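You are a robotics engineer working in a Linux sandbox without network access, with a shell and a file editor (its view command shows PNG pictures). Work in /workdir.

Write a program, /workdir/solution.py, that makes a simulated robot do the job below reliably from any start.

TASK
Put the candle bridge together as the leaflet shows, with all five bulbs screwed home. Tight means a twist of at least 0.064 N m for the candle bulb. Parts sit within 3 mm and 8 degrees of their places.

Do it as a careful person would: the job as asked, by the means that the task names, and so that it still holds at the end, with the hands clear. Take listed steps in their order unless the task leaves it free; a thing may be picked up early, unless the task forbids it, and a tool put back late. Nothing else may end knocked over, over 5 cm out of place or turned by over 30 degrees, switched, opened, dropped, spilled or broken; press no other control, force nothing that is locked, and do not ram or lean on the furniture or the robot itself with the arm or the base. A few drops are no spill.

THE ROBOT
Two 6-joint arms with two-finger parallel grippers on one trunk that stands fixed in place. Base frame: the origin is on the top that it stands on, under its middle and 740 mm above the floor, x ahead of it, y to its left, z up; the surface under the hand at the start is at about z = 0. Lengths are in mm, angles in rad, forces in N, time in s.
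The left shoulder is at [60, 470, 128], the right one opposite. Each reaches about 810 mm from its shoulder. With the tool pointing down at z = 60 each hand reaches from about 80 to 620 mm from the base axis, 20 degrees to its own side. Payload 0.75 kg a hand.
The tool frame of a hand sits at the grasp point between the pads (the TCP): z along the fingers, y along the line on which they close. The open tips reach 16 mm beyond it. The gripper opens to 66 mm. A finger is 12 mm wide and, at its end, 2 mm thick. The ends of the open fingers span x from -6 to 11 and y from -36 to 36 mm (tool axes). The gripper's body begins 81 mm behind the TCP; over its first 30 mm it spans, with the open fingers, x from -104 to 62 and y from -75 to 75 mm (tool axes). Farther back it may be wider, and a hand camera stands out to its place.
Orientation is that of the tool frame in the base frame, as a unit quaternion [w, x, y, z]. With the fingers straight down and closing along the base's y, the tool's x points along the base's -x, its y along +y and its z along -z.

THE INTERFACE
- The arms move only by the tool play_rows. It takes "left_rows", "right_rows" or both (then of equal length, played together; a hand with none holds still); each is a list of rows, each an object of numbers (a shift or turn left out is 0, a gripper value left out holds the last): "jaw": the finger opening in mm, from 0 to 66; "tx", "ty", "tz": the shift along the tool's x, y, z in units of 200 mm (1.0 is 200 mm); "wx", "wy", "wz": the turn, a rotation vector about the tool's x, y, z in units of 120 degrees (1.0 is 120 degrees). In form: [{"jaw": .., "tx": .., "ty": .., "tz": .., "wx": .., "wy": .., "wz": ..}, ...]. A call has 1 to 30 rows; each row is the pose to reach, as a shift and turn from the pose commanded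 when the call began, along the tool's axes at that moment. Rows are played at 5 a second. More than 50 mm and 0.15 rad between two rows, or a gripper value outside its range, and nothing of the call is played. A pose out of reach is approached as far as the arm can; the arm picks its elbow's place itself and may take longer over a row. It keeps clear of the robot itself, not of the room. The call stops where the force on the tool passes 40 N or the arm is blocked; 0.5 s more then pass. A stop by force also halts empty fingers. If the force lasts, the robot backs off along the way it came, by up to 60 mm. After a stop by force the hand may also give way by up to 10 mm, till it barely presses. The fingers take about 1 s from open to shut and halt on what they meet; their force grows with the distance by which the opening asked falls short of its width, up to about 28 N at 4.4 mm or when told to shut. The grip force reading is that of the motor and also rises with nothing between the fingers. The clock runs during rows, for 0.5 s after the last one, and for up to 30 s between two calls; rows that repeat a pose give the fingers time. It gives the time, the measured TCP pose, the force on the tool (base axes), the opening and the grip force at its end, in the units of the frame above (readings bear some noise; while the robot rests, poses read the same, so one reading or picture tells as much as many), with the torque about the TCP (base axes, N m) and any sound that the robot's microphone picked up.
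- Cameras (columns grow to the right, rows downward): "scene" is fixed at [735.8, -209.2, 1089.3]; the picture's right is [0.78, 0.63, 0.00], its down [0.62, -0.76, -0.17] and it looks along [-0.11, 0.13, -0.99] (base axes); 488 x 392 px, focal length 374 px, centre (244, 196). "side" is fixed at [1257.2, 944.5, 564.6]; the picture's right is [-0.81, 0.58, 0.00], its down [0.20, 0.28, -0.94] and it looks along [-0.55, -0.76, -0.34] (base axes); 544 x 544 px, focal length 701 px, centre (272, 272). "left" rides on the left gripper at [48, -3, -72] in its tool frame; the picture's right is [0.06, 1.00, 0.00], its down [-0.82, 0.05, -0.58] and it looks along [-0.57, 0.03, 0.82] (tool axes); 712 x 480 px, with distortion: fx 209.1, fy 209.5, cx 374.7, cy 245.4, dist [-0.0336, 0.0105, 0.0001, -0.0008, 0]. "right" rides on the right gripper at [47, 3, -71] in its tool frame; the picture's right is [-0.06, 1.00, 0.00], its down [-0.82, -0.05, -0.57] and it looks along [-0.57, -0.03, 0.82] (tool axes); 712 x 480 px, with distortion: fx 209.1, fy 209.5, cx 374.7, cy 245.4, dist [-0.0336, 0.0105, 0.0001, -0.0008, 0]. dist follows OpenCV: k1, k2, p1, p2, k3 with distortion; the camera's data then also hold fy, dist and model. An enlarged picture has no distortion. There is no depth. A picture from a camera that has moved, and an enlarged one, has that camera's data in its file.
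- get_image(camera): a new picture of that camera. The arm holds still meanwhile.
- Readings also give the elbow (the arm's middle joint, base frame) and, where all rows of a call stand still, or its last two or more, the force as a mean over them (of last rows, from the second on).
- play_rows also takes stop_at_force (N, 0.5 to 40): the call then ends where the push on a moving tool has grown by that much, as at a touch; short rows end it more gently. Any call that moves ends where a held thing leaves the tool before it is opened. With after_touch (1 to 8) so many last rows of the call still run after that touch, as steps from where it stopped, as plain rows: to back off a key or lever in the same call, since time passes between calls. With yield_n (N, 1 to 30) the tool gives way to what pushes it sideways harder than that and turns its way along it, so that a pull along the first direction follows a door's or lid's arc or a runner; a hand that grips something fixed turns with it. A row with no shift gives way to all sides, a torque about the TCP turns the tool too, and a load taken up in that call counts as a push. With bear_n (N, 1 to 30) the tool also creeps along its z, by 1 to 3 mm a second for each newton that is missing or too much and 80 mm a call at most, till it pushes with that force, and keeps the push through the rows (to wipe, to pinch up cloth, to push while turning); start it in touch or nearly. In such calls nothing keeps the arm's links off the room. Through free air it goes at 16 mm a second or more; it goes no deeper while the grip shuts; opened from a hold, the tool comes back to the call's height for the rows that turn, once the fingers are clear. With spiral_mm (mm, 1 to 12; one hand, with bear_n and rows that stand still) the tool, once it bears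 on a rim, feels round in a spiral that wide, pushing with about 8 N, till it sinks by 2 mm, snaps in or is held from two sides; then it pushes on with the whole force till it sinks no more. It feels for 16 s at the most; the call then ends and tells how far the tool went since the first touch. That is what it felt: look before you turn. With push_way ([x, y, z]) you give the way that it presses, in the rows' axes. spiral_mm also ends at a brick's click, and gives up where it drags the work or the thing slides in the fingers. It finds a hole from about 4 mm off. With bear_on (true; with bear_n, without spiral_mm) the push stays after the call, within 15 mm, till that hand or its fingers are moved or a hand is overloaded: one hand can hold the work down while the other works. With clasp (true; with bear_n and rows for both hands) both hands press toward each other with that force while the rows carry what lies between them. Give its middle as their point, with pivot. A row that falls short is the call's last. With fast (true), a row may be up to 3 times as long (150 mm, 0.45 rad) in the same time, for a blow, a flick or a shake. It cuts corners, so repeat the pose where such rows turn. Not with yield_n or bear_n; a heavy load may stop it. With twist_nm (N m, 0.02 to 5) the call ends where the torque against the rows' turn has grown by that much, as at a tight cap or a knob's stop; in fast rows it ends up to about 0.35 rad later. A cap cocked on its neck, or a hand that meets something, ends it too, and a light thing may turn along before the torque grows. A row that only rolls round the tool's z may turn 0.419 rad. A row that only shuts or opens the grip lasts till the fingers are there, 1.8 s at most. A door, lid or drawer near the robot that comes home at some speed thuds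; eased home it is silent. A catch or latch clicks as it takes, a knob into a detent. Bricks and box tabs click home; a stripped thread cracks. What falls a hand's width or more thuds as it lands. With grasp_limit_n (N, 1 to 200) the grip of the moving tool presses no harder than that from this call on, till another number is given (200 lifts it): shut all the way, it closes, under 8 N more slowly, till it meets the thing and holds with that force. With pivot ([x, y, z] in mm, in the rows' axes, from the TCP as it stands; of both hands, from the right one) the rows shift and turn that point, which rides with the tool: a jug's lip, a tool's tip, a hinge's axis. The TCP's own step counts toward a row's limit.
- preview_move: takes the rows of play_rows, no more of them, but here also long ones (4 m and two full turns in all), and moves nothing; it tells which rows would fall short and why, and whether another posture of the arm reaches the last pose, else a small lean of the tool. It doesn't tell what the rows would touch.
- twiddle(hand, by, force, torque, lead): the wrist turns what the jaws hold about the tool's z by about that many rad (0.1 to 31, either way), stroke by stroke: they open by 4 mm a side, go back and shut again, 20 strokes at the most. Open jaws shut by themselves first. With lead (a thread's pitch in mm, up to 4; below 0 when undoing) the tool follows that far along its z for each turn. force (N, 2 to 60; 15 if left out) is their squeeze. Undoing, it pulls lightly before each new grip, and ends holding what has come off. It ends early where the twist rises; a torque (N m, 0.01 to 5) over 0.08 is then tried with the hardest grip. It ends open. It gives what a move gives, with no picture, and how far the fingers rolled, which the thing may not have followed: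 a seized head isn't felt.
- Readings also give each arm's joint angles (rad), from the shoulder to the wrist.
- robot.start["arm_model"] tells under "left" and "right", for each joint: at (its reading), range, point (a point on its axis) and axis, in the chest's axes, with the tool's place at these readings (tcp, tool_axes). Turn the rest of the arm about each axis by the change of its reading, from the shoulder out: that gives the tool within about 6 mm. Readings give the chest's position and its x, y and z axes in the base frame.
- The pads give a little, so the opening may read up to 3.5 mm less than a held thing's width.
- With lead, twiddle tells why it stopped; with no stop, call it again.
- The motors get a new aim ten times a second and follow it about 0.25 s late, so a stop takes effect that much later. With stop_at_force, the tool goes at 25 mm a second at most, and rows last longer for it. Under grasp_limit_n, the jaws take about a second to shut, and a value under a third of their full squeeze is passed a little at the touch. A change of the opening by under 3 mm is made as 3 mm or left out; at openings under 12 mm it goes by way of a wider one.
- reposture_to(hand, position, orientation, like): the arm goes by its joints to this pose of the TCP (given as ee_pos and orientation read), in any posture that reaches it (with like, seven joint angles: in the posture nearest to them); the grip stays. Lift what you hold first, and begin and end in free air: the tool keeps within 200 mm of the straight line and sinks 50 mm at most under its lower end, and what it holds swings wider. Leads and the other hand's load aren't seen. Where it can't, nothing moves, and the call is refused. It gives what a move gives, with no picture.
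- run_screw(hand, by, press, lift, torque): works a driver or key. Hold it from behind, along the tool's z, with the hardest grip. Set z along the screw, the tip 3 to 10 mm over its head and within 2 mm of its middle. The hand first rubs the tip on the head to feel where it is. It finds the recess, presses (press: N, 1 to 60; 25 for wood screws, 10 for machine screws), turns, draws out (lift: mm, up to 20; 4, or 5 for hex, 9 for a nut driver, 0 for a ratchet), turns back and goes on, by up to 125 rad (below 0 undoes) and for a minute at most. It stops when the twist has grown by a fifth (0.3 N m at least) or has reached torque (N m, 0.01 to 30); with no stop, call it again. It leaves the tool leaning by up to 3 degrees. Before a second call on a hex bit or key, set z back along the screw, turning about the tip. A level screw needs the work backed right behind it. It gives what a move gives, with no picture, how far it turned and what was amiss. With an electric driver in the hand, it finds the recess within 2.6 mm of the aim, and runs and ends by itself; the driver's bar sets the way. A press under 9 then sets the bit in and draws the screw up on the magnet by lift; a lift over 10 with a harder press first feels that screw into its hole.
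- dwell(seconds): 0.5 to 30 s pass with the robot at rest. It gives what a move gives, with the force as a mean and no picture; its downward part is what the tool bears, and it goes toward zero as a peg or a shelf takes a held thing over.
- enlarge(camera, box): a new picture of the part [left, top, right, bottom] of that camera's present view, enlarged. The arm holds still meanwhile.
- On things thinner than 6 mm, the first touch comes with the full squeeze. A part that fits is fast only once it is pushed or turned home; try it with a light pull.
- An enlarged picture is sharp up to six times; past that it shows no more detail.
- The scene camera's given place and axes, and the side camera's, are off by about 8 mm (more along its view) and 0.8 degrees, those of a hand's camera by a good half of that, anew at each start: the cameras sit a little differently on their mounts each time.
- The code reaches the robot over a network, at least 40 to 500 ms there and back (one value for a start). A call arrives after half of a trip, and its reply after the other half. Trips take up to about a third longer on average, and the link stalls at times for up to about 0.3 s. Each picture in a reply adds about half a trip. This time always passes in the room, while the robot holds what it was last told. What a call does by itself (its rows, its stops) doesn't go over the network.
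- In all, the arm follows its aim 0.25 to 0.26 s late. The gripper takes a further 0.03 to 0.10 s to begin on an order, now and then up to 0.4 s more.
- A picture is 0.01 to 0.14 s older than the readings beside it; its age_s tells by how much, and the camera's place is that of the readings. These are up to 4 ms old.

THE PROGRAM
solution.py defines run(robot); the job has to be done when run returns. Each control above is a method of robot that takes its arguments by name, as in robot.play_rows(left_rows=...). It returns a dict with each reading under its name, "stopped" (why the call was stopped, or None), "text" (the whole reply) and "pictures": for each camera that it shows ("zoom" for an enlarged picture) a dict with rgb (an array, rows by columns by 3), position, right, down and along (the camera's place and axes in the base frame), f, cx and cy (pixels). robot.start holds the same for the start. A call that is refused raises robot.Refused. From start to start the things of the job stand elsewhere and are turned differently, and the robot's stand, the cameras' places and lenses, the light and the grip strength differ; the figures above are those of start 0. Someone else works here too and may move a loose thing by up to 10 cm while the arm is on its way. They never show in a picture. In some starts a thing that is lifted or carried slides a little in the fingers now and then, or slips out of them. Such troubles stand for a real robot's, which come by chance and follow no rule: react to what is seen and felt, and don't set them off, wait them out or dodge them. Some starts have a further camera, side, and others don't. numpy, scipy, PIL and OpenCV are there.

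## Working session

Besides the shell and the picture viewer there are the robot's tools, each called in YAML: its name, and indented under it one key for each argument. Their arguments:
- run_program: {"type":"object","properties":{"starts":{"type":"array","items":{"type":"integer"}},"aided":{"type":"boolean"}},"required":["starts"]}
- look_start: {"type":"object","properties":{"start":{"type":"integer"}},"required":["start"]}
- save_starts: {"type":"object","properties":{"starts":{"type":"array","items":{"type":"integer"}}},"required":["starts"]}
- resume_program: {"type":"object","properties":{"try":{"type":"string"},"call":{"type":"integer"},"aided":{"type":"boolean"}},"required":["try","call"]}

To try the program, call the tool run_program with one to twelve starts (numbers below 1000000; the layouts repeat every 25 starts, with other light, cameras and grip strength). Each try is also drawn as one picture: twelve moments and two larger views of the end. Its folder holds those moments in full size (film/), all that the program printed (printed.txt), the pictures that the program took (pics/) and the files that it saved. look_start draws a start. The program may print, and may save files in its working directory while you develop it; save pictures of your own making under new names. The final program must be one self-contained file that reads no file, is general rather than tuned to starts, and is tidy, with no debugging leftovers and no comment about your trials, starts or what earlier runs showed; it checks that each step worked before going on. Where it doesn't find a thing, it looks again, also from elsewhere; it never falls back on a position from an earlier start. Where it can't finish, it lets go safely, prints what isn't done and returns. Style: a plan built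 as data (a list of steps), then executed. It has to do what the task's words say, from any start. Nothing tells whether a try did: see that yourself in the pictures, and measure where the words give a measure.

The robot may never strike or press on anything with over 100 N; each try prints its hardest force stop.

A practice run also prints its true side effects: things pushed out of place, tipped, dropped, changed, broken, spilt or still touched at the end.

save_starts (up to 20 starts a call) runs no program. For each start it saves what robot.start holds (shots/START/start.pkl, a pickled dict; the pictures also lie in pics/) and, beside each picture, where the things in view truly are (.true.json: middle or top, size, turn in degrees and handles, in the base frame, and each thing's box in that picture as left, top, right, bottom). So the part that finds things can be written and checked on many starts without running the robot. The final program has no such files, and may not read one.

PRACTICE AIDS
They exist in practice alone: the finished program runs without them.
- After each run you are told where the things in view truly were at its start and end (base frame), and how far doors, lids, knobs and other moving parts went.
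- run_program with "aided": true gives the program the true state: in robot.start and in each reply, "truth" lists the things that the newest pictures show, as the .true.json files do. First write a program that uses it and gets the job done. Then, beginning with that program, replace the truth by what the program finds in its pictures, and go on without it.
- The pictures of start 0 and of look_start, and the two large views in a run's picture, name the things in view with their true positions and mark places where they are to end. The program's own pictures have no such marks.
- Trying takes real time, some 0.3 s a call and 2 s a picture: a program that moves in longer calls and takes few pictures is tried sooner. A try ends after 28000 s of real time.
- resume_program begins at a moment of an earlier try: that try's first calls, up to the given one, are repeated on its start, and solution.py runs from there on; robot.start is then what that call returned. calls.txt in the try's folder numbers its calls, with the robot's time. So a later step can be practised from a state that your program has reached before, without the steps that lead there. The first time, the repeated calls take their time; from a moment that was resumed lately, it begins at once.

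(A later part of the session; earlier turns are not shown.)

```bash
cd /workdir; cat src/h_plan.py
```

```text
# ---------------------------------------------------------------- room for the hand

def hand_points():
    """Points on the hand (tool frame), on which side of the jaw each rides, and how many of them are the fingers'."""
    finger = []
    for z in (16, 11, 5, -3, -13, -25, -38, -50, -63):
        left, right, inner, outer = (np.interp(-z, -FINGER[:, 0], FINGER[:, k]) for k in range(1, 5))
        finger += [(x, outer, z) for x in np.linspace(left, right, 3 if z > 0 else 4)] + [(left, inner, z), (right, inner, z)]
    finger = np.array(finger)
    body = [(x, y, -76) for x in (-19, 0, 19) for y in np.linspace(-75, 75, 11)]
    body += [(x, y, -98) for x in (-19, 19) for y in (-75, 75)] + [(x, y, -97) for x in (-35, 32) for y in (-25, 0, 25)]
    body += [(x, y, z) for x in (42, 62) for y in (-8, 8) for z in (-72, -94)]
    body += [(x, y, z) for x, z in ((-114, -118), (-105, -96), (-84, -105), (-62, -114), (-48, -105)) for y in (-23, 0, 23)]
    body += [(40 * np.cos(a), 40 * np.sin(a), z) for a in np.arange(8) * np.pi / 4 for z in (-135, -190)]
    sides = np.r_[np.full(len(finger), -1), np.ones(len(finger)), np.zeros(len(body))]
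    return np.float32(np.vstack([finger * (1, -1, 1), finger, body])), np.float32(sides), 2 * len(finger)


HAND_POINTS, JAW_SIDES, FINGER_POINTS = hand_points()
ARM_POINTS = 8
# Room sideways (by its number) and below that fingers, body and arm must have, should have and would like,
# and what each lack costs; last, the room on a journey.
ROOM_SIZES = (0, 2, 4, 8, 14, 42, 60)
ROOM_NEEDS = np.repeat([((0, 0), (1, 1), (2, 2), (4, 18)), ((2, 4), (3, 7), (4, 12), (4, 20)),
                        ((5, 40), (5, 50), (6, 60), (6, 62))],
                       (FINGER_POINTS, len(HAND_POINTS) - FINGER_POINTS, ARM_POINTS), 0).astype(np.int32)
ROOM_COSTS = (np.inf, 1.2, 0.4)
SKINS = {kind: shape.skin(0.7)[:, :3] for kind, shape in SHAPES.items()}
LONGEST = 598.0


class Room:
    """The heights of all that stands on the table, widened by several margins."""

    def __init__(self, world, without=()):
        self.cells, heights = world.terrain.cells, world.terrain.heights.copy()
        pegs = [apply(T, PEG.skin(0.7)[:, :3]) for shape, T in world.solids('rack') if shape is PEG]
        sheet = np.mgrid[-205:8:0.7, -219:219:0.7, 0:1].reshape(3, -1).T
        sheet[:, 2] = np.interp(sheet[:, 0], (-205, -160, -148, 8), (0, 270, 270, 0))
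        X = np.vstack(pegs + [apply(world.fixtures['leaflet'], sheet)]
                      + [apply(part.T, SKINS[part.kind]) for part in world.parts if part not in without])
        np.maximum.at(heights.ravel(), self.cells(X), np.round(X[:, 2]).astype(np.int16))
        self.maps = np.array([cv2.dilate(heights, cv2.getStructuringElement(
            cv2.MORPH_ELLIPSE if r < 20 else cv2.MORPH_RECT, (2 * r + 1,) * 2)) for r in ROOM_SIZES])

    def spare(self, X, needs):
        return (X[..., 2] - needs[:, 1] - self.maps.take(self.cells(X) + needs[:, 0] * self.maps[0].size)).min(-1)

    @staticmethod
    def points(arm, q, jaw):
        elbow, wrist, tool = chain(q + arm.zeros)
        tool = np.float32(arm.foot @ tool)
        hand = HAND_POINTS @ np.swapaxes(tool[:, :3, :3], 1, 2) + tool[:, None, :3, 3]
        hand += JAW_SIDES[:, None] * (tool[:, :3, 1] * np.float32(jaw / 2).reshape(-1, 1))[:, None]
        links = [elbow * 0.6, elbow * 0.8] + [elbow + (wrist - elbow) * t for t in np.linspace(0, 1, ARM_POINTS - 2)]
        return np.concatenate([hand, np.float32(apply(arm.foot, np.stack(links, 1)))], 1)

    def cost(self, arm, q, jaw):
        """How cramped the arm is at each set of joint angles."""
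        X, cost, k = self.points(arm, q, jaw), np.zeros(len(q)), np.arange(len(q))
        for rung in (2, 1, 0):
            k = k[self.spare(X[k], ROOM_NEEDS[:, rung]) < 0]
            cost[k] = ROOM_COSTS[rung]
        return cost

    def headroom(self, arm, q):
        """The height that the arm and its load have to spare on a journey, at each set of joint angles."""
        spare = self.spare(self.points(arm, q, max(arm.jaw, arm.opening)), ROOM_NEEDS[:, 3])
        if arm.held:
            T = arm.tool_at(q) @ arm.held.grip
            load = arm.held.part.shape.corners @ np.swapaxes(T[:, :3, :3], 1, 2) + T[:, None, :3, 3]
            spare = np.minimum(spare, self.spare(load, ROOM_NEEDS[:1, 3]))
        return spare


def raised(tools, by):
    """Tool poses moved as nearly upwards as they can be with a thing staying between the open fingers."""
    across = tools[..., :3, 1]
    return shifted(tools, by * unit(UP - across * across[..., 2:]))


def column(arm, T):
    """Joint angles on the way up from a tool pose, every 10 mm, drawn in where the arm is too short."""
    rises = np.arange(0.0, 380, 10)[:, None]
    slanting = np.minimum(rises, 0 if arm.held else 30)
    tools = shifted(raised(T, slanting), (rises - slanting) * UP)
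    wrists = tools[:, :3, 3] - tools[:, :3, 2] * HAND - arm.foot[:3, 3]
    longest = np.clip(dist(wrists[0]), LONGEST, LONGEST + 3)
    beyond = np.hypot(*wrists[:, :2].T) - np.sqrt(np.maximum(longest ** 2 - wrists[:, 2] ** 2, 200 ** 2))
    path = arm.joints_for(shifted(tools, -unit(wrists * (1, 1, 0)) * np.maximum(beyond, 0)[:, None]))
    for below, q in zip(path, path[1:]):
        if np.abs(q - below)[3:].max() > 0.3 or q[4] < JOINT_LOW[4] + 0.03:
            q[3:] = below[3:]
        np.clip(q, JOINT_LOW, JOINT_HIGH, out=q)
    return path


def first_clear(room, arm, path):
    return int(np.argmax(np.r_[room.headroom(arm, path[:-1]) >= 0, True]))


def clear_above(room, arm, T, least=0):
    path = column(arm, T)
    return arm.tool_at(path[max(least, first_clear(room, arm, path))])


def route(room, arm, goal):
    """The lowest clear way to a tool pose, as three joint paths: up, across and down."""
    columns = [column(arm, T) for T in (arm.tool, goal)]
    clear = [first_clear(room, arm, path) for path in columns]
    heights = [arm.tool_at(path)[:, 2, 3] for path in columns]
    for level in range(0, 460, 15):
        up, down = (path[:max(k, np.searchsorted(z, level)) + 1] for path, k, z in zip(columns, clear, heights))
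        across = np.linspace(up[-1], down[-1], int(np.abs(up[-1] - down[-1]) @ (70, 70, 50, 20, 20, 12)) + 2)
        if room.headroom(arm, across).min() >= -2:
            return up, across, down[::-1]
    return None


# ---------------------------------------------------------------- choosing grips and carries

PAD = np.array([4.5, 0.7, 11.0])
BEARINGS = np.arange(90) * 4 * DEG
ABOVE, FALL = 14.0, 6.0
JAW_ROOM = (7.0, 3.5)
SQUEEZES, GENTLE_SQUEEZE, SCREW_SQUEEZE = {'tree': 22, 'cup': 16, 'sleeve': 16, 'bulb': 18}, 9, 25
# The camera sees little of a part that points at it, and little of the bridge from under a level hand.
LEAN_RISKS = ((-78, -65, -55, -45, -12, 0, 55, 65, 78, 90, 110), (0.3, 0.1, 0.2, 0.7, 0.7, 0, 0, 0.2, 1.0, 2.0, 0.6))


def grip_pose(height, lean, pad=PAD):
    """A part's pose in the tool when a point of the pads is at a height on its axis and the tool leans from that axis."""
    R = rot_y(np.pi - lean * DEG)
    return inverse(pose(R, height * UP - R @ pad))


class Grips:
    """Ways to hold a part: for each one its pose in the tool, its width between the pads and a risk."""

    def __init__(self, rows):
        self.rows = rows
        self.poses, self.widths, self.risks = (np.array(values) for values in zip(*rows))


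def firm_grips(kind, heights):
    leans = [0] + [sign * lean for lean in (12, 24, 35, 45, 55, 65, 78, 90, 110, 130) for sign in (1, -1)]
    return Grips([(grip_pose(height, lean), 2 * SHAPES[kind].r, risk + np.interp(lean, *LEAN_RISKS))
                  for height, risk in heights for lean in leans])


def slight_grips(kind, heights):
    """Holds with the very fingertips or from end to end, good enough to shift a part along the table."""
    shape = SHAPES[kind]
    rows = [(grip_pose(height, lean, np.array([x, 0.7, 13.5])), 2 * shape.r, 1.0 + 0.3 * (x != 4.5))
            for height in heights for lean in range(-150, 180, 10) for x in (4.5, 4.5 - 3 * np.sign(lean * np.cos(lean * DEG)))]
    for angle, x in itertools.product((90, -90), (4.5, 2.5, 6.5)):
        R = rot_about(0, angle * DEG)
        rows.append((pose(R, (x, 0.7, 11) - R @ shape.centre), shape.top - shape.bottom, 1.2 + 0.3 * (x != 4.5)))
    return Grips(rows)


FIRM = {'tree': firm_grips('tree', ((20, 0), (24.5, 0.1))), 'cup': firm_grips('cup', ((6.5, 0), (9, 0.15))),
        'sleeve': firm_grips('sleeve', ((30, 0.1), (48, 0))), 'bulb': firm_grips('bulb', ((17.5, 0), (23, 0.4)))}
SLIGHT = {'tree': slight_grips('tree', (15, 20, 25)), 'cup': slight_grips('cup', (6, 9)),
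          'sleeve': slight_grips('sleeve', (8, 30, 52)), 'bulb': slight_grips('bulb', (14, 20, 27, 32))}


def strain(arm, tools):
    """Joint angles for tool poses, and how awkward each is; infinite where it is out of reach."""
    q = arm.joints_for(tools)
    length = np.linalg.norm(tools[..., :3, 3] - tools[..., :3, 2] * HAND - arm.foot[:3, 3], axis=-1)
    cost = (np.maximum(length - 560, 0) / 36) ** 2 + 0.5 * (1 + tools[..., 2, 2]) + 0.5 * np.abs(tools[..., 2, 1])
    cost += 0.08 * q[..., 3] ** 2 + 0.02 * q[..., 5] ** 2 + 3 * np.maximum(0.5 - q[..., 4], 0)
    inside = ((q > JOINT_LOW + 0.04) & (q < JOINT_HIGH - 0.06)).all(-1)
    return q, np.where(inside & (length < LONGEST) & (tools[..., 2, 2] < 0.1), cost, np.inf)


def judge(room, arm, tools, widths, lift):
    """The cost of each tool pose for taking or leaving a part of some width, and the jaw opening to use."""
    q, cost = strain(arm, tools)
    k, widths = cost < np.inf, np.broadcast_to(widths, cost.shape)
    above, there = strain(arm, raised(tools[k], lift))
    cost[k] = np.where(np.abs(above - q[k]).max(1, initial=0) < 0.8, np.maximum(cost[k], there), np.inf)
    cramped, jaws = np.full(cost.shape, np.inf), np.zeros(cost.shape)
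    for spare, risk in zip(JAW_ROOM, (0.0, 0.5)):
        jaw, tight = np.minimum(widths + 2 * spare, WIDE_OPEN), np.where((cost < np.inf) & (cramped > risk), risk, np.inf)
        k = tight < np.inf
        tight[k] += room.cost(arm, q[k], jaw[k])
        k = (tight < np.inf) & (np.abs(tools[..., 2, 1]) > 0.1)
        tight[k] = np.maximum(tight[k], room.cost(arm, arm.joints_for(raised(tools[k], 15)), jaw[k]))
        jaws, cramped = np.where(tight < cramped, jaw, jaws), np.minimum(cramped, tight)
    return cost + cramped, jaws


class Holds:
    """For a part's pose, each grip's best tool pose about the part's axis, with its cost and its jaw opening."""

    def __init__(self, room, arm, T, grips, lift):
        tools = (T @ pose(rot_z(BEARINGS)))[None] @ inverse(grips.poses)[:, None]
        cost, jaws = judge(room, arm, tools, grips.widths[:, None], lift)
        beside = sum(np.minimum(np.roll(cost, by, 1), 4) for by in (-2, -1, 1, 2)) / 4
        cost = 0.85 * cost + 0.15 * beside
        best = np.arange(len(tools)), cost.argmin(1)
        self.cost, self.tools, self.jaws = cost[best], tools[best], jaws[best]


def pick_poses(part):
    """A sleeve is the same from either end."""
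    T = axis_pose(part.T[:3, 3], part.axis, UP if abs(part.axis[2]) < 0.99 else (1, 0, 0))
    if part.kind == 'sleeve' and part.axis[2] < 0.8:
        return [T, T @ pose(rot_y(np.pi), (0, 0, part.shape.top))]
    return [T]


def table_spots(world, room, kind, lying):
    """Clear patches of the table before the bridge and beside the boards."""
    shape, B = SHAPES[kind], world.fixtures['bridge']
    places = [np.array([x, y, 0.0]) for x, y in itertools.product(B[0, 3] + np.array([-115, 115]), (-90, -30, 30, 90))]
    places += [np.array([x, y, 0.0]) for x, y in itertools.product((330, 460), (-560, -490, -340, 340, 490, 560))]
    places = [p for p in places if room.maps[6 if lying else 5].take(room.cells(p)) == 0
              and p[0] < world.fixtures['edge'][0, 3] - 80]
    if not lying:
        return [Spot(kind, None, p - shape.bottom * UP, risk=0.3) for p in places if kind in ('cup', 'sleeve')]
    axes = directions(np.pi / 2, np.arange(8) * np.pi / 4)
    return [Spot(kind, None, p + shape.r * UP - axis * shape.centre[2], axis=axis, risk=3.0)
            for side in (-1, 1) for p in sorted(places, key=lambda p: dist(p, (400, side * 400, 0)))[:1] for axis in axes]


class Carry:
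    """An arm takes a part at a tool pose to a spot, on its way to a seat if any; grip is its pose in the tool."""

    def __init__(self, cost, arm, part, T, tool, jaw, width, spot):
        self.cost, self.arm, self.part, self.tool, self.jaw, self.width, self.spot = cost, arm, part, tool, jaw, width, spot
        self.grip = self.steady_grip = inverse(tool) @ T
        self.seat, self.failures = None, 0
        self.squeeze = GENTLE_SQUEEZE if width > 40 else SQUEEZES[part.kind]


class Planner:
    """Finds the first carry on the cheapest way of some parts of one kind to a seat, or else to the table."""

    CARRY = 2.0

    def __init__(self, world, arms, kind, seat=None, without=()):
        self.world, self.arms, self.kind, self.without = world, arms, kind, without
        self.room, self.known = Room(world, without), {}
        self.upright = [spot for spot in SOCKET_SPOTS + SEATS['bulb'] if spot.kind == kind and world.is_free(spot)]
        self.upright += table_spots(world, self.room, kind, False)
        self.lying = table_spots(world, self.room, kind, True)
        self.goals = [seat] if seat else [spot for spot in self.upright + self.lying if not spot.fixture]

    def holds(self, arm, spot, grips, fall=0.0):
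        depth = spot.let_go - (0 if spot.fixture else fall)
        return Holds(self.room, arm, spot.pose(self.world, depth), grips, spot.let_go + ABOVE)

    def costs(self, spot):
        """The cost of each arm and firm grip at a spot; a cup that is seen edge-on is hard to aim at its post."""
        if spot not in self.known:
            grips = FIRM[self.kind]
            edge_on = (self.kind == 'cup' and spot.fixture == 'bridge') & (grips.poses[:, 2, 2] > -np.cos(50 * DEG))
            self.known[spot] = np.array([self.holds(arm, spot, grips).cost + 6 * edge_on for arm in self.arms])
        return self.known[spot]

    def stages(self):
        """Ever more spots, each with the cost of getting on from it to a goal, and the cost that is good enough."""
        for stations, good_enough in (([], 6.5), (self.upright, 13.0), (self.upright + self.lying, 16.0)):
            spots = self.goals + [spot for spot in stations if spot not in self.goals]
            there = np.array([self.costs(spot) for spot in spots])
            left = np.array([spot.risk * (not spot.fixture) if spot in self.goals else np.inf for spot in spots])
            for _ in range(3):
                onward = there + FIRM[self.kind].risks + self.CARRY + (there + left[:, None, None]).min(0)
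                left = np.minimum(left, onward.min((1, 2)) + [spot.risk for spot in spots])
            yield spots, left, good_enough

    def first_carry(self, parts):
        rooms = {part: Room(self.world, [part, *self.without]) for part in parts}
        places = [(part, T, a, arm) for part in parts for T in pick_poses(part) for a, arm in enumerate(self.arms)]
        grips, choices = FIRM[self.kind], []
        picks = [Holds(rooms[part], arm, T, grips, 25.0) for part, T, _, arm in places]

        def choose(place, holds, grips, onward, spots):
            part, T, _, arm = place
            total = onward + holds.cost + grips.risks + self.CARRY
            s, g = np.unravel_index(total.argmin(), total.shape)
            if total[s, g] < np.inf:
                choices.append(Carry(total[s, g], arm, part, T, holds.tools[g], holds.jaws[g], grips.widths[g], spots[s]))

        def best():
            return min(choices, key=lambda carry: carry.cost + carry.part.failures, default=None)

        for spots, left, good_enough in self.stages():
            there = np.array([self.costs(spot) for spot in spots]) + left[:, None, None]
            for place, holds in zip(places, picks):
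                choose(place, holds, grips, there[:, place[2]], spots)
            if choices and best().cost < good_enough:
                return best()
        flat = [k for k, spot in enumerate(spots) if not spot.fixture and left[k] < np.inf]
        for place in places if flat else ():
            part, T, _, arm = place
            cost = Holds(rooms[part], arm, T, SLIGHT[self.kind], 12.0).cost + SLIGHT[self.kind].risks
            if cost.min() < np.inf:
                grips = Grips([SLIGHT[self.kind].rows[g] for g in np.argsort(cost)[:8]])
                onward = np.array([self.holds(arm, spots[k], grips).cost + left[k] for k in flat])
                choose(place, Holds(rooms[part], arm, T, grips, 12.0), grips, onward, [spots[k] for k in flat])
        return best()

    def leave(self, carry):
        """The spot, the tool pose there and the jaw opening that suit the grip that a part is truly held in."""
        grips = Grips([(carry.grip, carry.width, 0.0)])
        if carry.spot and self.world.is_free(carry.spot):
            holds = self.holds(carry.arm, carry.spot, grips, FALL)
            if holds.cost[0] < np.inf:
                return carry.spot, holds.tools[0], holds.jaws[0]
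        spots, left, _ = list(self.stages())[-1]
        holds = [self.holds(carry.arm, spot, grips, FALL) for spot in spots]
        total = np.minimum(left, 50) + [hold.cost[0] for hold in holds]
        k = total.argmin()
        return (spots[k], holds[k].tools[0], holds[k].jaws[0]) if total[k] < np.inf else None


def carried_along(tool, old, new):
    """A tool pose moved with a part, without following the part's turn about its own axis."""
    return nudged(tool, np.r_[new[:3, 3] - old[:3, 3], turn_onto(old[:3, 2], new[:3, 2])], old[:3, 3])


def viewpoint(room, arm, at, solids, aside=0.0, distance=210.0):
    """A clear tool pose from which the camera sees a point between the fingers, from a bearing beside the arm's own."""
    bearing = np.arctan2(*(at - arm.shoulder)[1::-1])
    swing, tilt, roll = np.mgrid[-60:61:30, 0:61:15, -150:151:50].reshape(3, -1) * DEG
    R = tool_axes(bearing + swing, tilt, roll)
    sight = R @ unit((-0.35, 0, 1))
    tools = pose(R, at - distance * sight - R @ arm.mount[:3, 3])
    q, cost = strain(arm, tools)
    cost += 3 * np.linalg.norm(sight - directions(152 * DEG, bearing + aside), axis=1) + 0.1 * np.abs(q - arm.q).sum(1)
    cost[room.headroom(arm, q) < 0] = np.inf
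    order = [k for k in np.argsort(cost)[:30] if cost[k] < np.inf]
    return next((tools[k] for k in order if not hidden(solids, at - distance * sight[k], at[None])[0]), None)


SCREW_GRIPS = np.array([grip_pose(18, 0, np.array([3, 0.7, 11]))] + [grip_pose(18.5, lean) for lean in (15, 25, 35, 45, 55, 65)])
SCREW_JAW = 32.0


def longest_stroke(room, arms, T):
    """The arm, the grip and the bearings of the longest clockwise turn that a hand can give a bulb."""
    strokes = []
    for arm, (g, grip) in itertools.product(arms, enumerate(SCREW_GRIPS)):
        tools = T @ pose(rot_z(-BEARINGS)) @ inverse(grip)
        q, cost = strain(arm, tools)
        cost[cost < np.inf] += room.cost(arm, q[cost < np.inf], SCREW_JAW) * 3
        linked = (np.maximum(cost, np.roll(cost, -1)) < 3) & (np.abs(q - np.roll(q, -1, 0)).max(1) < 0.2)
        for first in np.nonzero(linked & ~np.roll(linked, 1))[0]:
            arc = np.argmin(np.roll(linked, -first)) * BEARINGS[1]
            strokes.append((arc * (1.5 if g == 0 else 1 - 0.03 * g), arm, grip, -BEARINGS[first], arc))
    return max(strokes, key=lambda stroke: stroke[0])[1:] if strokes else None
```

```bash
cd /workdir; cat src/d_arm.py src/b_models.py; cat dev/xlog.py; cat dev/L; cat dev/build.py
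```

```text
# ---------------------------------------------------------------- the arms

UPPER_ARM, ELBOW_OFFSET, FOREARM, HAND = 305.85, 0.19596, 300.0, 199.7
JOINT_LOW = np.array([-2.6, -1.2, 0.42, -2.9, 0.25, -2.95])
JOINT_HIGH = np.array([2.6, 1.17, 2.9, 2.9, 2.13, 2.95])
# A joint comes to rest SAG beyond its command, less PLAY in the direction that it last moved.
SAG = np.array([0.0, 8.5, 9.5, 0.0, -0.5, 0.0]) / 1000
PLAY = np.array([4.6, 11.5, 8.5, 2.5, 3.0, 5.6]) / 1000
# The big joints stick and slip, so small sideways corrections fall mostly to the wrist.
STEERING = np.array([0.2, 0.4, 0.15, 1.0, 1.0, 0.3])
# What may be amiss in an arm: joint zeros, the camera's shift and turn on its mount, the foot's shift and tilt.
AMISS = np.array([0.02, 0.012, 0.012] + [0.025] * 3 + [3.5] * 3 + [0.006] * 3 + [20, 20, 3] + [0.005] * 2)
POSE_NOISE = np.diag([0.25] * 3 + [0.0008] * 3) ** 2
WIDE_OPEN = 66.0


class Mishap(Exception):
    """Something did not go as planned."""


class Stopped(Mishap):
    """The robot ended a move early."""


def chain(q):
    """Elbow, wrist and tool pose for joint angles (... x 6), reckoned from the shoulder."""
    waist = rot_z(q[..., 0])
    elbow = (waist @ rot_y(q[..., 1] + ELBOW_OFFSET))[..., 2] * UPPER_ARM
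    forearm = waist @ rot_y(q[..., 1] + q[..., 2])
    wrist = elbow + forearm[..., 2] * FOREARM
    R = forearm @ rot_z(q[..., 3]) @ rot_y(q[..., 4]) @ rot_z(q[..., 5])
    return elbow, wrist, pose(R, wrist + R[..., 2] * HAND)


def unchain(T):
    """Joint angles for tool poses (... x 4 x 4) reckoned from the shoulder; the arm is stretched if too short."""
    x, y, z = np.moveaxis(T[..., :3, 3] - T[..., :3, 2] * HAND, -1, 0)
    bend = np.arccos(np.clip((x * x + y * y + z * z - UPPER_ARM ** 2 - FOREARM ** 2) / (2 * UPPER_ARM * FOREARM), -1, 1))
    lean = np.arctan2(np.hypot(x, y), z) - np.arctan2(FOREARM * np.sin(bend), UPPER_ARM + FOREARM * np.cos(bend))
    waist = np.arctan2(y, x)
    M = np.swapaxes(rot_z(waist) @ rot_y(lean + bend), -1, -2) @ T[..., :3, :3]
    return np.stack([waist, lean - ELBOW_OFFSET, bend + ELBOW_OFFSET, np.arctan2(M[..., 1, 2], M[..., 0, 2]),
                     np.arccos(np.clip(M[..., 2, 2], -1, 1)), np.arctan2(M[..., 2, 1], -M[..., 2, 0])], -1)


def within_limits(q):
    return ((q > JOINT_LOW) & (q < JOINT_HIGH)).all(-1)


def tool_axes(bearing, tilt, roll):
    """A tool that points down, tilted towards a bearing; with no roll its camera is on the near, lower side."""
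    return rot_z(bearing) @ rot_y(np.pi - np.asarray(tilt)) @ rot_z(roll)


def paced(path, step=32.0, swing=0.12):
    """A joint path cut anew into rows that start and end gently."""
    fine = np.vstack([np.linspace(a, b, 12, endpoint=False) for a, b in zip(path, path[1:])] + [path[-1:]])
    T = chain(fine)[2]
    moves = twist_between(T[:-1], T[1:])
    effort = np.max([np.linalg.norm(moves[:, :3], axis=1) / step, np.linalg.norm(moves[:, 3:], axis=1) / swing,
                     np.abs(np.diff(fine, axis=0)).max(1) / 0.14], 0)
    done = np.r_[0, np.cumsum(effort + 1e-9)]
    if done[-1] < 2:
        marks = np.linspace(0, done[-1], int(done[-1] * 2) + 2)[1:]
    else:
        marks = np.r_[np.linspace(0.4, done[-1] - 0.7, int(done[-1] - 1.1) + 2), done[-1] - 0.2, done[-1]]
    return np.stack([np.interp(marks, done, fine[:, j]) for j in range(6)], 1)


class Arm:
    """One arm with its camera. Poses are true ones: the arm learns from pictures what is amiss in its readings."""

    def __init__(self, robot, side):
        self.robot, self.side = robot, side
        self.outward = 1.0 if side == 'left' else -1.0
        self.shoulder = np.array([60.0, 470 * self.outward, 128.0])
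        self.read(robot.start)
        picture = robot.start['pictures'][side]
        self.read_mount = inverse(shifted(chain(self.q)[2], self.shoulder)) @ camera_pose(picture)
        self.focal, self.middle = picture['f'], np.array([picture['cx'], picture['cy']])
        self.size = np.array(picture['rgb'].shape[1::-1], float)
        self.balance = np.ones(3)
        self.command, self.jaw, self.held = self.q - SAG * 0.6, WIDE_OPEN, None
        self.forget()

    def forget(self):
        self.sightings, self.amiss, self.doubt = [], np.zeros(len(AMISS)), np.eye(len(AMISS))
        self.calibrated, self.misses = False, 0
        self.zeros, self.mount, self.foot = self.build(self.amiss)

    def read(self, reply):
        w, x, y, z = reply[self.side + '_orientation']
        R = Rotation.from_quat([x, y, z, w]).as_matrix()
        self.q = unchain(pose(R, np.array(reply[self.side + '_ee_pos']) - self.shoulder))
        self.opening, self.force = reply[self.side + '_opening'], np.array(reply[self.side + '_force'])

    def build(self, amiss):
        e = amiss * AMISS
        return e[:6], nudged(self.read_mount, e[6:12]), pose(turn([e[15], e[16], 0]), self.shoulder + e[12:15])

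    def tool_at(self, q):
        return self.foot @ chain(q + self.zeros)[2]

    def joints_for(self, T):
        return unchain(inverse(self.foot) @ T) - self.zeros

    @property
    def tool(self):
        return self.tool_at(self.q)

    @property
    def camera(self):
        return self.tool @ self.mount

    def camera_slopes(self, q):
        """The camera's poses at some joint angles, and their twists with each thing amiss (N x 6 x 17)."""
        cameras = self.tool_at(q) @ self.mount
        slopes = []
        for change in 0.01 * np.eye(len(AMISS)):
            zeros, mount, foot = self.build(self.amiss + change)
            slopes.append(twist_between(cameras, foot @ chain(q + zeros)[2] @ mount) / 0.01)
        return cameras, np.stack(slopes, -1)

    def learn(self, camera, cov):
        """Take in where the camera truly is at the present joint angles."""
        self.sightings.append((self.q, camera, np.linalg.inv(2 * cov + POSE_NOISE)))
        q, seen, weights = (np.array(column) for column in zip(*self.sightings))
        trust = np.ones(len(q))
        for _ in range(3):
            cameras, A = self.camera_slopes(q)
            misses = twist_between(cameras, seen)
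            WA = weights @ A * trust[:, None, None]
            self.doubt = np.linalg.inv(np.einsum('nik,nil->kl', A, WA) + np.eye(len(AMISS)))
            step = self.doubt @ (np.einsum('nik,ni->k', WA, misses) - self.amiss)
            misses -= A @ step
            trust = 1 / (1 + (np.einsum('ni,nij,nj->n', misses, weights, misses) / 25) ** 2)
            self.amiss = self.amiss + step
            self.zeros, self.mount, self.foot = self.build(self.amiss)

    def camera_spread(self):
        """The twists, as columns, by which the camera may be off its reckoned pose."""
        A = self.camera_slopes(self.q[None])[1][0]
        return np.linalg.cholesky(A @ self.doubt @ A.T + 4 * POSE_NOISE)

    def look(self, zoom, at=None):
        """A view from the hand's camera, enlarged about a point; by default about the middle of its upper half."""
        centre = self.middle * (1, 0.5)
        if at is not None:
            local = apply(inverse(self.camera), at)
            centre = self.middle + self.focal * local[:2] / max(local[2], 1.0)
        corner = np.clip(centre - self.size / zoom / 2, 0, self.size - self.size / zoom)
        box = [int(round(x)) for x in (*corner, *(corner + self.size / zoom))]
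        picture = self.robot.enlarge(camera=self.side, box=box)['pictures']['zoom']
        self.q = unchain(shifted(camera_pose(picture) @ inverse(self.read_mount), -self.shoulder))
        return view_of(picture, self.camera, self.balance)

    def send(self, commands, **options):
        """Play commanded joint angles as rows."""
        gap = twist_between(chain(self.command)[2], chain(commands[0])[2])
        rows_for_gap = int(max(dist(gap[:3]) / 45, dist(gap[3:]) / 0.14)) + 1
        commands = np.vstack([np.linspace(self.command, commands[0], rows_for_gap + 1)[1:], commands[1:]])
        for first in range(0, len(commands), 30):
            part = commands[first:first + 30]
            steps = twist_between(pose(), inverse(chain(self.command)[2]) @ chain(part)[2])
            steps /= [200] * 3 + [120 * DEG] * 3
            rows = [dict(zip(('tx', 'ty', 'tz', 'wx', 'wy', 'wz'), map(float, s)), jaw=self.jaw) for s in steps]
            reply = self.robot.play_rows(**{self.side + '_rows': rows}, **options)
            self.read(reply)
            self.command = self.q - SAG if reply['stopped'] else part[-1]
            if reply['stopped']:
                raise Stopped(f"the {self.side} arm was stopped: {reply['stopped']}")

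    def play(self, rows, touching=False, **options):
        """Go through joint angles, leading each joint by its play; in free air the command is then reckoned anew."""
        commands, rest, command = [], self.q, self.command
        for q in rows:
            moving = np.abs(q - rest) > 0.0004
            command = np.where(moving, q - SAG + PLAY * np.sign(q - rest), command)
            rest = np.where(moving, q, rest)
            commands.append(command)
        far = np.abs(rows[-1] - self.q) > 0.05
        self.send(np.array(commands), **options)
        if not touching:
            self.command = self.command + np.where(far, 0.6, 0.4) * (self.q - rest)

    def follow(self, path, step=32.0, **options):
        self.play(paced(np.vstack([self.q, path]), step), **options)

    def line(self, start, end):
        """Joint angles along a straight way between two tool poses."""
        twist = twist_between(start, end)
        n = int(max(dist(twist[:3]) / 12, dist(twist[3:]) / 0.08)) + 1
        return self.joints_for(np.array([nudged(start, twist * k / n) for k in range(1, n + 1)]))

    def slide(self, T, step=20.0, **options):
        self.follow(self.line(self.tool, T), step, **options)

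    def settle(self, T, tolerance=(1.0, 1.0, 1.5), point=(0, 0, 0), tries=6):
        """Bring a point of the tool to where it is at the pose T; gives the miss."""
        miss = apply(self.tool, point) - apply(T, point)
        for _ in range(tries):
            if dist(miss / tolerance) < 1 and dist(twist_between(self.tool, T)[3:]) < 0.02:
                break
            self.slide(T)
            miss = apply(self.tool, point) - apply(T, point)
        return miss

    def ease(self, point, goal, way, step, gate, tolerance=0.9):
        """Bring a point of the tool to a goal in short steps, or as far as it goes freely; gives the distance left.

        The point is steered onto the straight way by the time that it is as far from the goal as the gate.
        At the end the strain is taken off the joints, so that the hand stays put while its fingers move."""
        ahead = self.joints_for(shifted(self.tool, goal - apply(self.tool, point))) - self.q
        sense, owed = np.sign(ahead) * (np.abs(ahead) > 0.004), np.zeros(6)
        command = self.command + sense * np.maximum(0.8 * PLAY - sense * (self.command - self.q + SAG), 0)
        free = np.inf
        for count in range(36):
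            q, here = self.q, apply(self.tool, point)
            J = np.array([apply(T, point) - here for T in self.tool_at(q + 1e-4 * np.eye(6))]).T / 1e-4
            left, behind, push = (goal - here) @ way, way @ J @ owed, -self.force @ way
            free = min(free, max(push, 2)) if count else free
            if left < 0.5 or push > free + 9 or behind > (5 if push > free + 3 else 14):
                break
            aside, strain = goal - here - left * way, J @ owed - behind * way
            forward = min(left, step) * np.clip(2 - dist(aside) / (tolerance + 0.25 * abs(left - gate)), 0.25, 1)
            wanted = strain + 0.7 * aside
            sideways = STEERING * (np.linalg.pinv(J * STEERING) @ (wanted * min(1, 4 / (dist(wanted) + 1e-9)) - strain))
            change = self.joints_for(shifted(self.tool, forward * way)) - q + sideways
            command = command + change
            self.send(np.linspace(self.command, command, 3)[1:])
            owed = (owed + change - (self.q - q)) * (0.6 if (apply(self.tool, point) - here) @ way > forward / 2 else 1)
        self.send((command - owed - 0.6 * PLAY * sense)[None])
        return (goal - apply(self.tool, point)) @ way

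    def grip(self, jaw, force=200):
        self.jaw = float(np.clip(jaw, 0, WIDE_OPEN))
        self.send(self.command[None], grasp_limit_n=force)
        return self.opening

    def spread_fingers(self):
        """Have the fingers open wide with the next move, unless they hold something."""
        if not self.held:
            self.jaw = WIDE_OPEN


# ---------------------------------------------------------------- the things of the job

BASE_TOP = 20.8
STEP_TOPS = (44.3, 68.3, 92.3, 68.3, 44.3)
POST_HEIGHT = 64.5
POST_FEET = [np.array([-20.0, 82.5 * (k - 2), z]) for k, z in enumerate(STEP_TOPS)]
TREE_HOLES = [np.array([31.0, y, BASE_TOP]) for y in (-125.0, -42.0, 42.0, 125.0)]

POST = Lathe([(0, 0, BRASS, 0), (7.45, 0, BRASS, 1), (7.45, 61.3, BRASS, 0), (6.5, POST_HEIGHT, BRASS, 1),
              (5.45, POST_HEIGHT, DARK, 1), (5.45, 53, DARK, 0), (0, 53, DARK, 0)])
BRIDGE = ([(Block((-50, -220.1, 6.0), (50, 220.1, BASE_TOP), RED), pose())]
          + [(Block((-43.6, -half, low), (3.6, half, top), RED), pose())
             for half, low, top in ((199.7, BASE_TOP, 44.1), (116.9, 44.1, 68.1), (34.4, 68.1, 92.1))]
          + [(POST, pose(p=p)) for p in POST_FEET]
          + [(Bore(4.2), pose(p=p)) for p in TREE_HOLES])

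# The rack with pegs for the sleeves, the stand with holes for trees and bulbs, and the leaflet on its prop.
RACK_TOP, STAND_TOP = 12.0, 20.0
RACK_PEGS = [np.array([64.0 * k, -40.0, RACK_TOP]) for k in range(-2, 3)]
STAND_HOLES = {'tree': [np.array([64.0 * k - 96, -35.0, STAND_TOP]) for k in range(4)],
               'bulb': [np.array([64.0 * k, 35.0, STAND_TOP]) for k in range(-2, 3)]}
PEG = Lathe([(0, 0, WOOD, 0), (6, 0, WOOD, 0), (6, 14.5, WOOD, 1), (0, 14.5, WOOD, 0)])
LEANING = pose(rot_y(-30 * DEG))
FIXTURES = {
    'bridge': BRIDGE,
    'rack': [(Block((-159.8, -79.7, 0), (159.8, 79.7, RACK_TOP), WOOD, False), pose())] + [(PEG, pose(p=p)) for p in RACK_PEGS],
    'stand': ([(Block((-160, -70, 0), (160, 70, STAND_TOP), PLAIN, False), pose())]
              + [(Bore(r), pose(p=p)) for kind, r in (('tree', 4.4), ('bulb', 5.2)) for p in STAND_HOLES[kind]]),
    'leaflet': [(Block((-2, -211, 0), (0, 211, 304), PLAIN), LEANING)],
}
LEAFLET_SPACE = Hull([(x, y, z) for x, z in ((8, -5), (-148, 270), (-160, 270), (-205, -5)) for y in (-219, 219)])
BEYOND_TABLE = Block((-8, -2000, -10), (2000, 2000, 1), PLAIN)

SHAPES = {
    'tree': Lathe([(0, 0, WOOD, 0), (2.6, 0, WOOD, 1), (4, 1.6, WOOD, 0), (4, 12, GREEN, 1), (9, 12, GREEN, 1),
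                   (9, 26.2, GREEN, 1), (5.2, 29.1, GREEN, 0), (7.7, 29.1, GREEN, 1), (2.9, 37.2, GREEN, 0),
                   (5.4, 37.2, GREEN, 1), (0.6, 47.2, GREEN, 0), (0, 47.2, GREEN, 0)]),
    'cup': Lathe([(8.1, 0.7, BRASS, 1), (18, 0.7, BRASS, 1), (18, 10.9, BRASS, 1), (16.4, 10.9, BRASS, 1),
                  (16.4, 2.4, BRASS, 1), (8.1, 2.4, BRASS, 1)]),
    'sleeve': Lathe([(8.9, 0, WHITE, 1), (10.95, 0, WHITE, 1), (10.95, 60, WHITE, 1), (8.9, 60, DARK, 1)]),
    'bulb': Lathe([(0, 0, PLAIN, 0), (2.6, 0, PLAIN, 0), (4.55, 2, PLAIN, 0), (4.55, 10.3, PLAIN, 0),
                   (8.95, 10.3, WHITE, 1), (8.95, 22.3, GLASS, 1), (9.2, 27, GLASS, 0), (8.45, 33, GLASS, 0),
                   (6.85, 40, GLASS, 0), (4.6, 47, GLASS, 0), (1, 55.6, GLASS, 0), (0, 56.1, GLASS, 0)]),
}

# A finger from its tip back, in the tool frame: z, least x, most x, and its two faces as y beyond half the opening.
FINGER = np.array([(16, -0.7, 9.7, 0, 1.5), (-30, -19.5, 23, 5, 23.5), (-50, -27, 28.5, 7.2, 27),
                   (-76, -20, 20, 8, 28)])


def finger_hull(grown):
    return Hull([(x, y, z + grown) for z, left, right, inner, outer in FINGER
                 for x in (left - grown, right + grown) for y in (inner - grown, outer + grown)])


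def mirrored(hull):
    return Hull(hull.corners * (1, -1, 1))


FINGER_SCREENS = (mirrored(finger_hull(1.8)), finger_hull(1.8))


def fingers(tool, opening, hulls=FINGER_SCREENS):
    return [(hull, tool @ pose(p=(0, sign * opening / 2, 0))) for hull, sign in zip(hulls, (-1, 1))]
import pickle, time, traceback, sys, types
np.set_printoptions(precision=1,suppress=True,linewidth=200)
_F=open('log.txt','w');_S=dict(n=0,t=0,pic=None,last=None);_V=[];_real_print=print
def log(*a): _real_print('%4d %4d'%(_S['n'],_S['t']),*a,file=_F,flush=True)
class Abort(BaseException): pass
MAXT,MAXM=3100,10
def print(*a):
    if _S.get('eg'): log('    ease cut',' '.join(_S['E']));_S['eg']=None
    if sys.exc_info()[0] and not issubclass(sys.exc_info()[0],Mishap): log(traceback.format_exc())
    _S['m']=_S.get('m',0)+1;log('PRINT',*a);_real_print('%d'%_S['n'],*[str(x).replace('Trouble while trying to','!')[:130] for x in a])
class Spy:
    def __init__(s,r): s.r=r;s.start=r.start;s.Refused=r.Refused
    def __getattr__(s,name):
        def f(**k):
            if _S['t']>MAXT or _S.get('m',0)>MAXM: raise Abort()
            out=getattr(s.r,name)(**k);_S['n']+=1;_S['t']=out.get('t',_S['t']);_S['last']=out;name=='play_rows' and _S.update(rep=out)
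            if out.get('pictures'): _S['pic']=_S['n']
            x=[l for l in out['text'].split('\n') if any(w in l.lower() for w in('sound','hear','short'))] if name=='play_rows' else 0
            if x or out.get('stopped'): log('REPLY',str(out.get('stopped'))[:110],x)
            return out
        return f
def wrap(cls,name,after=None,before=None):
    old=getattr(cls,name)
    def f(*a,**k):
        if before: before(*a,**k)
        out=old(*a,**k)
        if after: after(out,*a,**k)
        return out
    setattr(cls,name,f)
def keepv(tag,view,**k): _V.append(dict(tag=tag,n=_S['pic'],f=view.f,middle=view.middle,T=view.T.copy(),balance=view.balance,**k))
def tw(A,B,p=(0,0,0)): return np.r_[apply(B,p)-apply(A,p)],round(angle_between(A[:3,2],B[:3,2])/DEG,1)
def gname(G,tool):
    if abs(G[1,2])>.7: return 'ends'
    return 'h%d/%d%s'%(apply(inverse(G),PAD)[2]+.5,round(np.degrees(np.arctan2(-G[0,2],-G[2,2]))),'r%d'%np.degrees(np.arcsin(tool[2,1])) if abs(tool[2,1])>.05 else '')
def sname(s): return '%s%s'%(s.fixture or 'table',np.int_(s.mouth[:2]))
def _fb(out,job,arm,view,about,spread):
    T,f=out;W=job.world.fixtures['bridge'];l=apply(inverse(W),about);log('    bridge n%d f%.2f l%.2f'%(f.count,f.found,f.least),apply(T,l)-about,twist_between(W,T)[3:]/DEG);keepv('bridge',view,pose=T,tool=arm.tool,opening=arm.opening)
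wrap(Job,'fit_bridge',_fb)
def _fp(out,job,view,shape,T,spread,screens):
    kind=[k for k in SHAPES if SHAPES[k] is shape][0];T2,f=out;who=sys._getframe(2).f_code.co_name
    log('    %s %s n%d f%.2f l%.2f'%(who,kind,f.count,f.found,f.least),*tw(T,T2,shape.centre),*((apply(T2,shape.centre),'tilt%d'%(angle_between(T2[:3,2],UP)/DEG)) if who=='pinpoint' else ()));keepv(who,view,kind=kind,pose=T2,prior=T)
wrap(Job,'fit_part',_fp)
wrap(Job,'take',before=lambda job,c:log('TAKE',c.arm.side,c.part.kind,c.part.centre,'tilt%d'%(angle_between(c.part.axis,UP)/DEG),gname(c.grip,c.tool),'jaw%d'%c.jaw,'>',sname(c.spot),'%.1f'%c.cost,'cpu%d'%time.process_time()))
wrap(Job,'insert',before=lambda job,arm,spot,tool,jaw,room:log('INSERT',spot.kind,sname(spot),gname(arm.held.grip,tool),'jaw%d'%jaw,'q',arm.joints_for(tool)))
wrap(Job,'set_down',before=lambda job,arm,spot,tool,jaw:log('SETDOWN',spot.kind,sname(spot),gname(arm.held.grip,tool)))
wrap(Job,'let_go',before=lambda job,arm,jaw,T:log('  let go, foot off rest',(arm.tool@arm.held.grip)[:3,3]-T[:3,3],'F',_S['rep'][arm.side+'_force']))
wrap(Job,'screw',before=lambda job,seat:log('SCREW',sname(seat)))
wrap(Job,'inspect',before=lambda job,k:log('INSPECT',k))
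wrap(Job,'search',before=lambda job,k:print('SEARCH',k))
wrap(Job,'bulb_depth',lambda out,job,arm,b:log('  depth %.2f'%out[1],out[0]))
wrap(Job,'follow_part',lambda out,*a:out or log('  follow_part failed'))
wrap(Job,'calibrate',lambda out,job,a:log('CAL',a.side,a.amiss*AMISS*([1000]*6+[1]*3+[1000]*3+[1]*3+[1000]*2),a.balance*100))
def _sv(out,job):
    log('SURVEY',{k:(T[:2,3].round().tolist(),round(float(np.degrees(np.arctan2(T[1,0],T[0,0]))),1)) for k,T in job.world.fixtures.items()},[len(job.world.loose(k)) for k in COUNTS])
    for p in job.world.loose(): log('    ',p.kind,p.centre.round(),'tilt%d'%(angle_between(p.axis,UP)/DEG),'%.2f'%p.share)
wrap(Job,'survey',_sv)
wrap(World,'update',lambda out,w,view,around,radius,*a,**k:radius>160 or (log('    update',[(p.kind,np.int_(p.centre).tolist(),int(angle_between(p.axis,UP)/DEG),round(float(p.share),2)) for p in out]),keepv('update',view,parts=[(p.kind,p.T) for p in w.parts])))
wrap(Arm,'settle',lambda out,arm,T,tol=0,*a:log('    settle',out,'calls',_S['n']-_S['n0']),lambda *a:_S.update(n0=_S['n']))
wrap(Arm,'grip',lambda out,arm,jaw,*a:log('  grip',round(float(jaw)),out,'Tq',_S['rep'][arm.side+'_torque'],'F',_S['rep'][arm.side+'_force']),lambda arm,jaw,*a:jaw and arm.jaw==0 and not arm.held and log('  before opening Tq',_S['rep'][arm.side+'_torque'],'F',_S['rep'][arm.side+'_force']))
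def _e0(arm,point,goal,way,step,gate,*a): _S.update(E=[],eg=(point,goal,way))
def _e1(arm,by):
    if 'eg' in _S and _S['eg']:
        point,goal,way=_S['eg'];d=goal-apply(arm.tool,point);_S['E'].append('%.1f/%.1f/%d/%d'%(d@way,dist(d-way*(d@way)),-arm.force@way,dist(arm.force-way*(arm.force@way))))
def _e2(out,arm,point,goal,way,*a):
    log('    ease',' '.join(_S['E']),'miss',apply(arm.tool,point)-goal,'F',_S['rep'][arm.side+'_force']);_S['eg']=None
wrap(Arm,'ease',_e2,_e0);wrap(Arm,'send',lambda out,arm,by,**k:_e1(arm,by))
wrap(Job,'check_seats',lambda out,job,arm,view,parts:log('  seats',[(p.kind,p.checked,p.doubts) for p in parts]))
_st=Job.stroke
def _stroke(arm,path):
    k,stalled=_st(arm,path);T=arm.tool_at(path);tot=sum(dist(x[3:]) for x in twist_between(T[:-1],T[1:]))
    log('  turned %.2f of %.2f'%(tot*k/(len(path)-1),tot),stalled,'off',apply(arm.tool,PAD)-apply(T[k],PAD));return k,stalled
Job.stroke=staticmethod(_stroke)
_ls=longest_stroke
def longest_stroke(*a):
    o=_ls(*a);o and log('  stroke',o[0].side,gname(o[1],np.eye(4)),'from %d arc %d'%(o[2]/DEG,o[3]/DEG));return o
wrap(Job,'__init__',lambda out,job,robot:_S.update(job=job))
_run=run
def run(robot):
    try: _run(Spy(robot))
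    except BaseException: print(traceback.format_exc().split('\n')[-2]);log(traceback.format_exc())
    finally:
        pickle.dump(_V,open('views.pkl','wb'));w=_S['job'].world
        if w: print('END cpu%d'%time.process_time(),'seated',[sum(p.kind==k for p in w.seated()) for k in COUNTS],'checked',sum(p.checked for p in w.seated()),'tight',sum(p.tight for p in w.seated()))
#!/bin/bash
# L run from to
awk -v a=${2:-0} -v b=${3:-99999} '$1+0>=a && $1+0<=b' /workdir/runs/$1/log.txt | grep -v "^ *[0-9]* *[0-9]*      [a-z]" | sed 's/  */ /g' | cut -c1-${W:-220}
import sys,glob,os
"""build.py [experiment.py] -> solution.py"""
files=sorted(glob.glob('/workdir/src/*.py'))
s=''.join(open(f).read() for f in files)
for f in sys.argv[1:]: s+='\n\n'+open(f).read()
compile(s,'solution.py','exec')
open('/workdir/solution.py','w').write(s);print(len(s.splitlines()),'lines')
```

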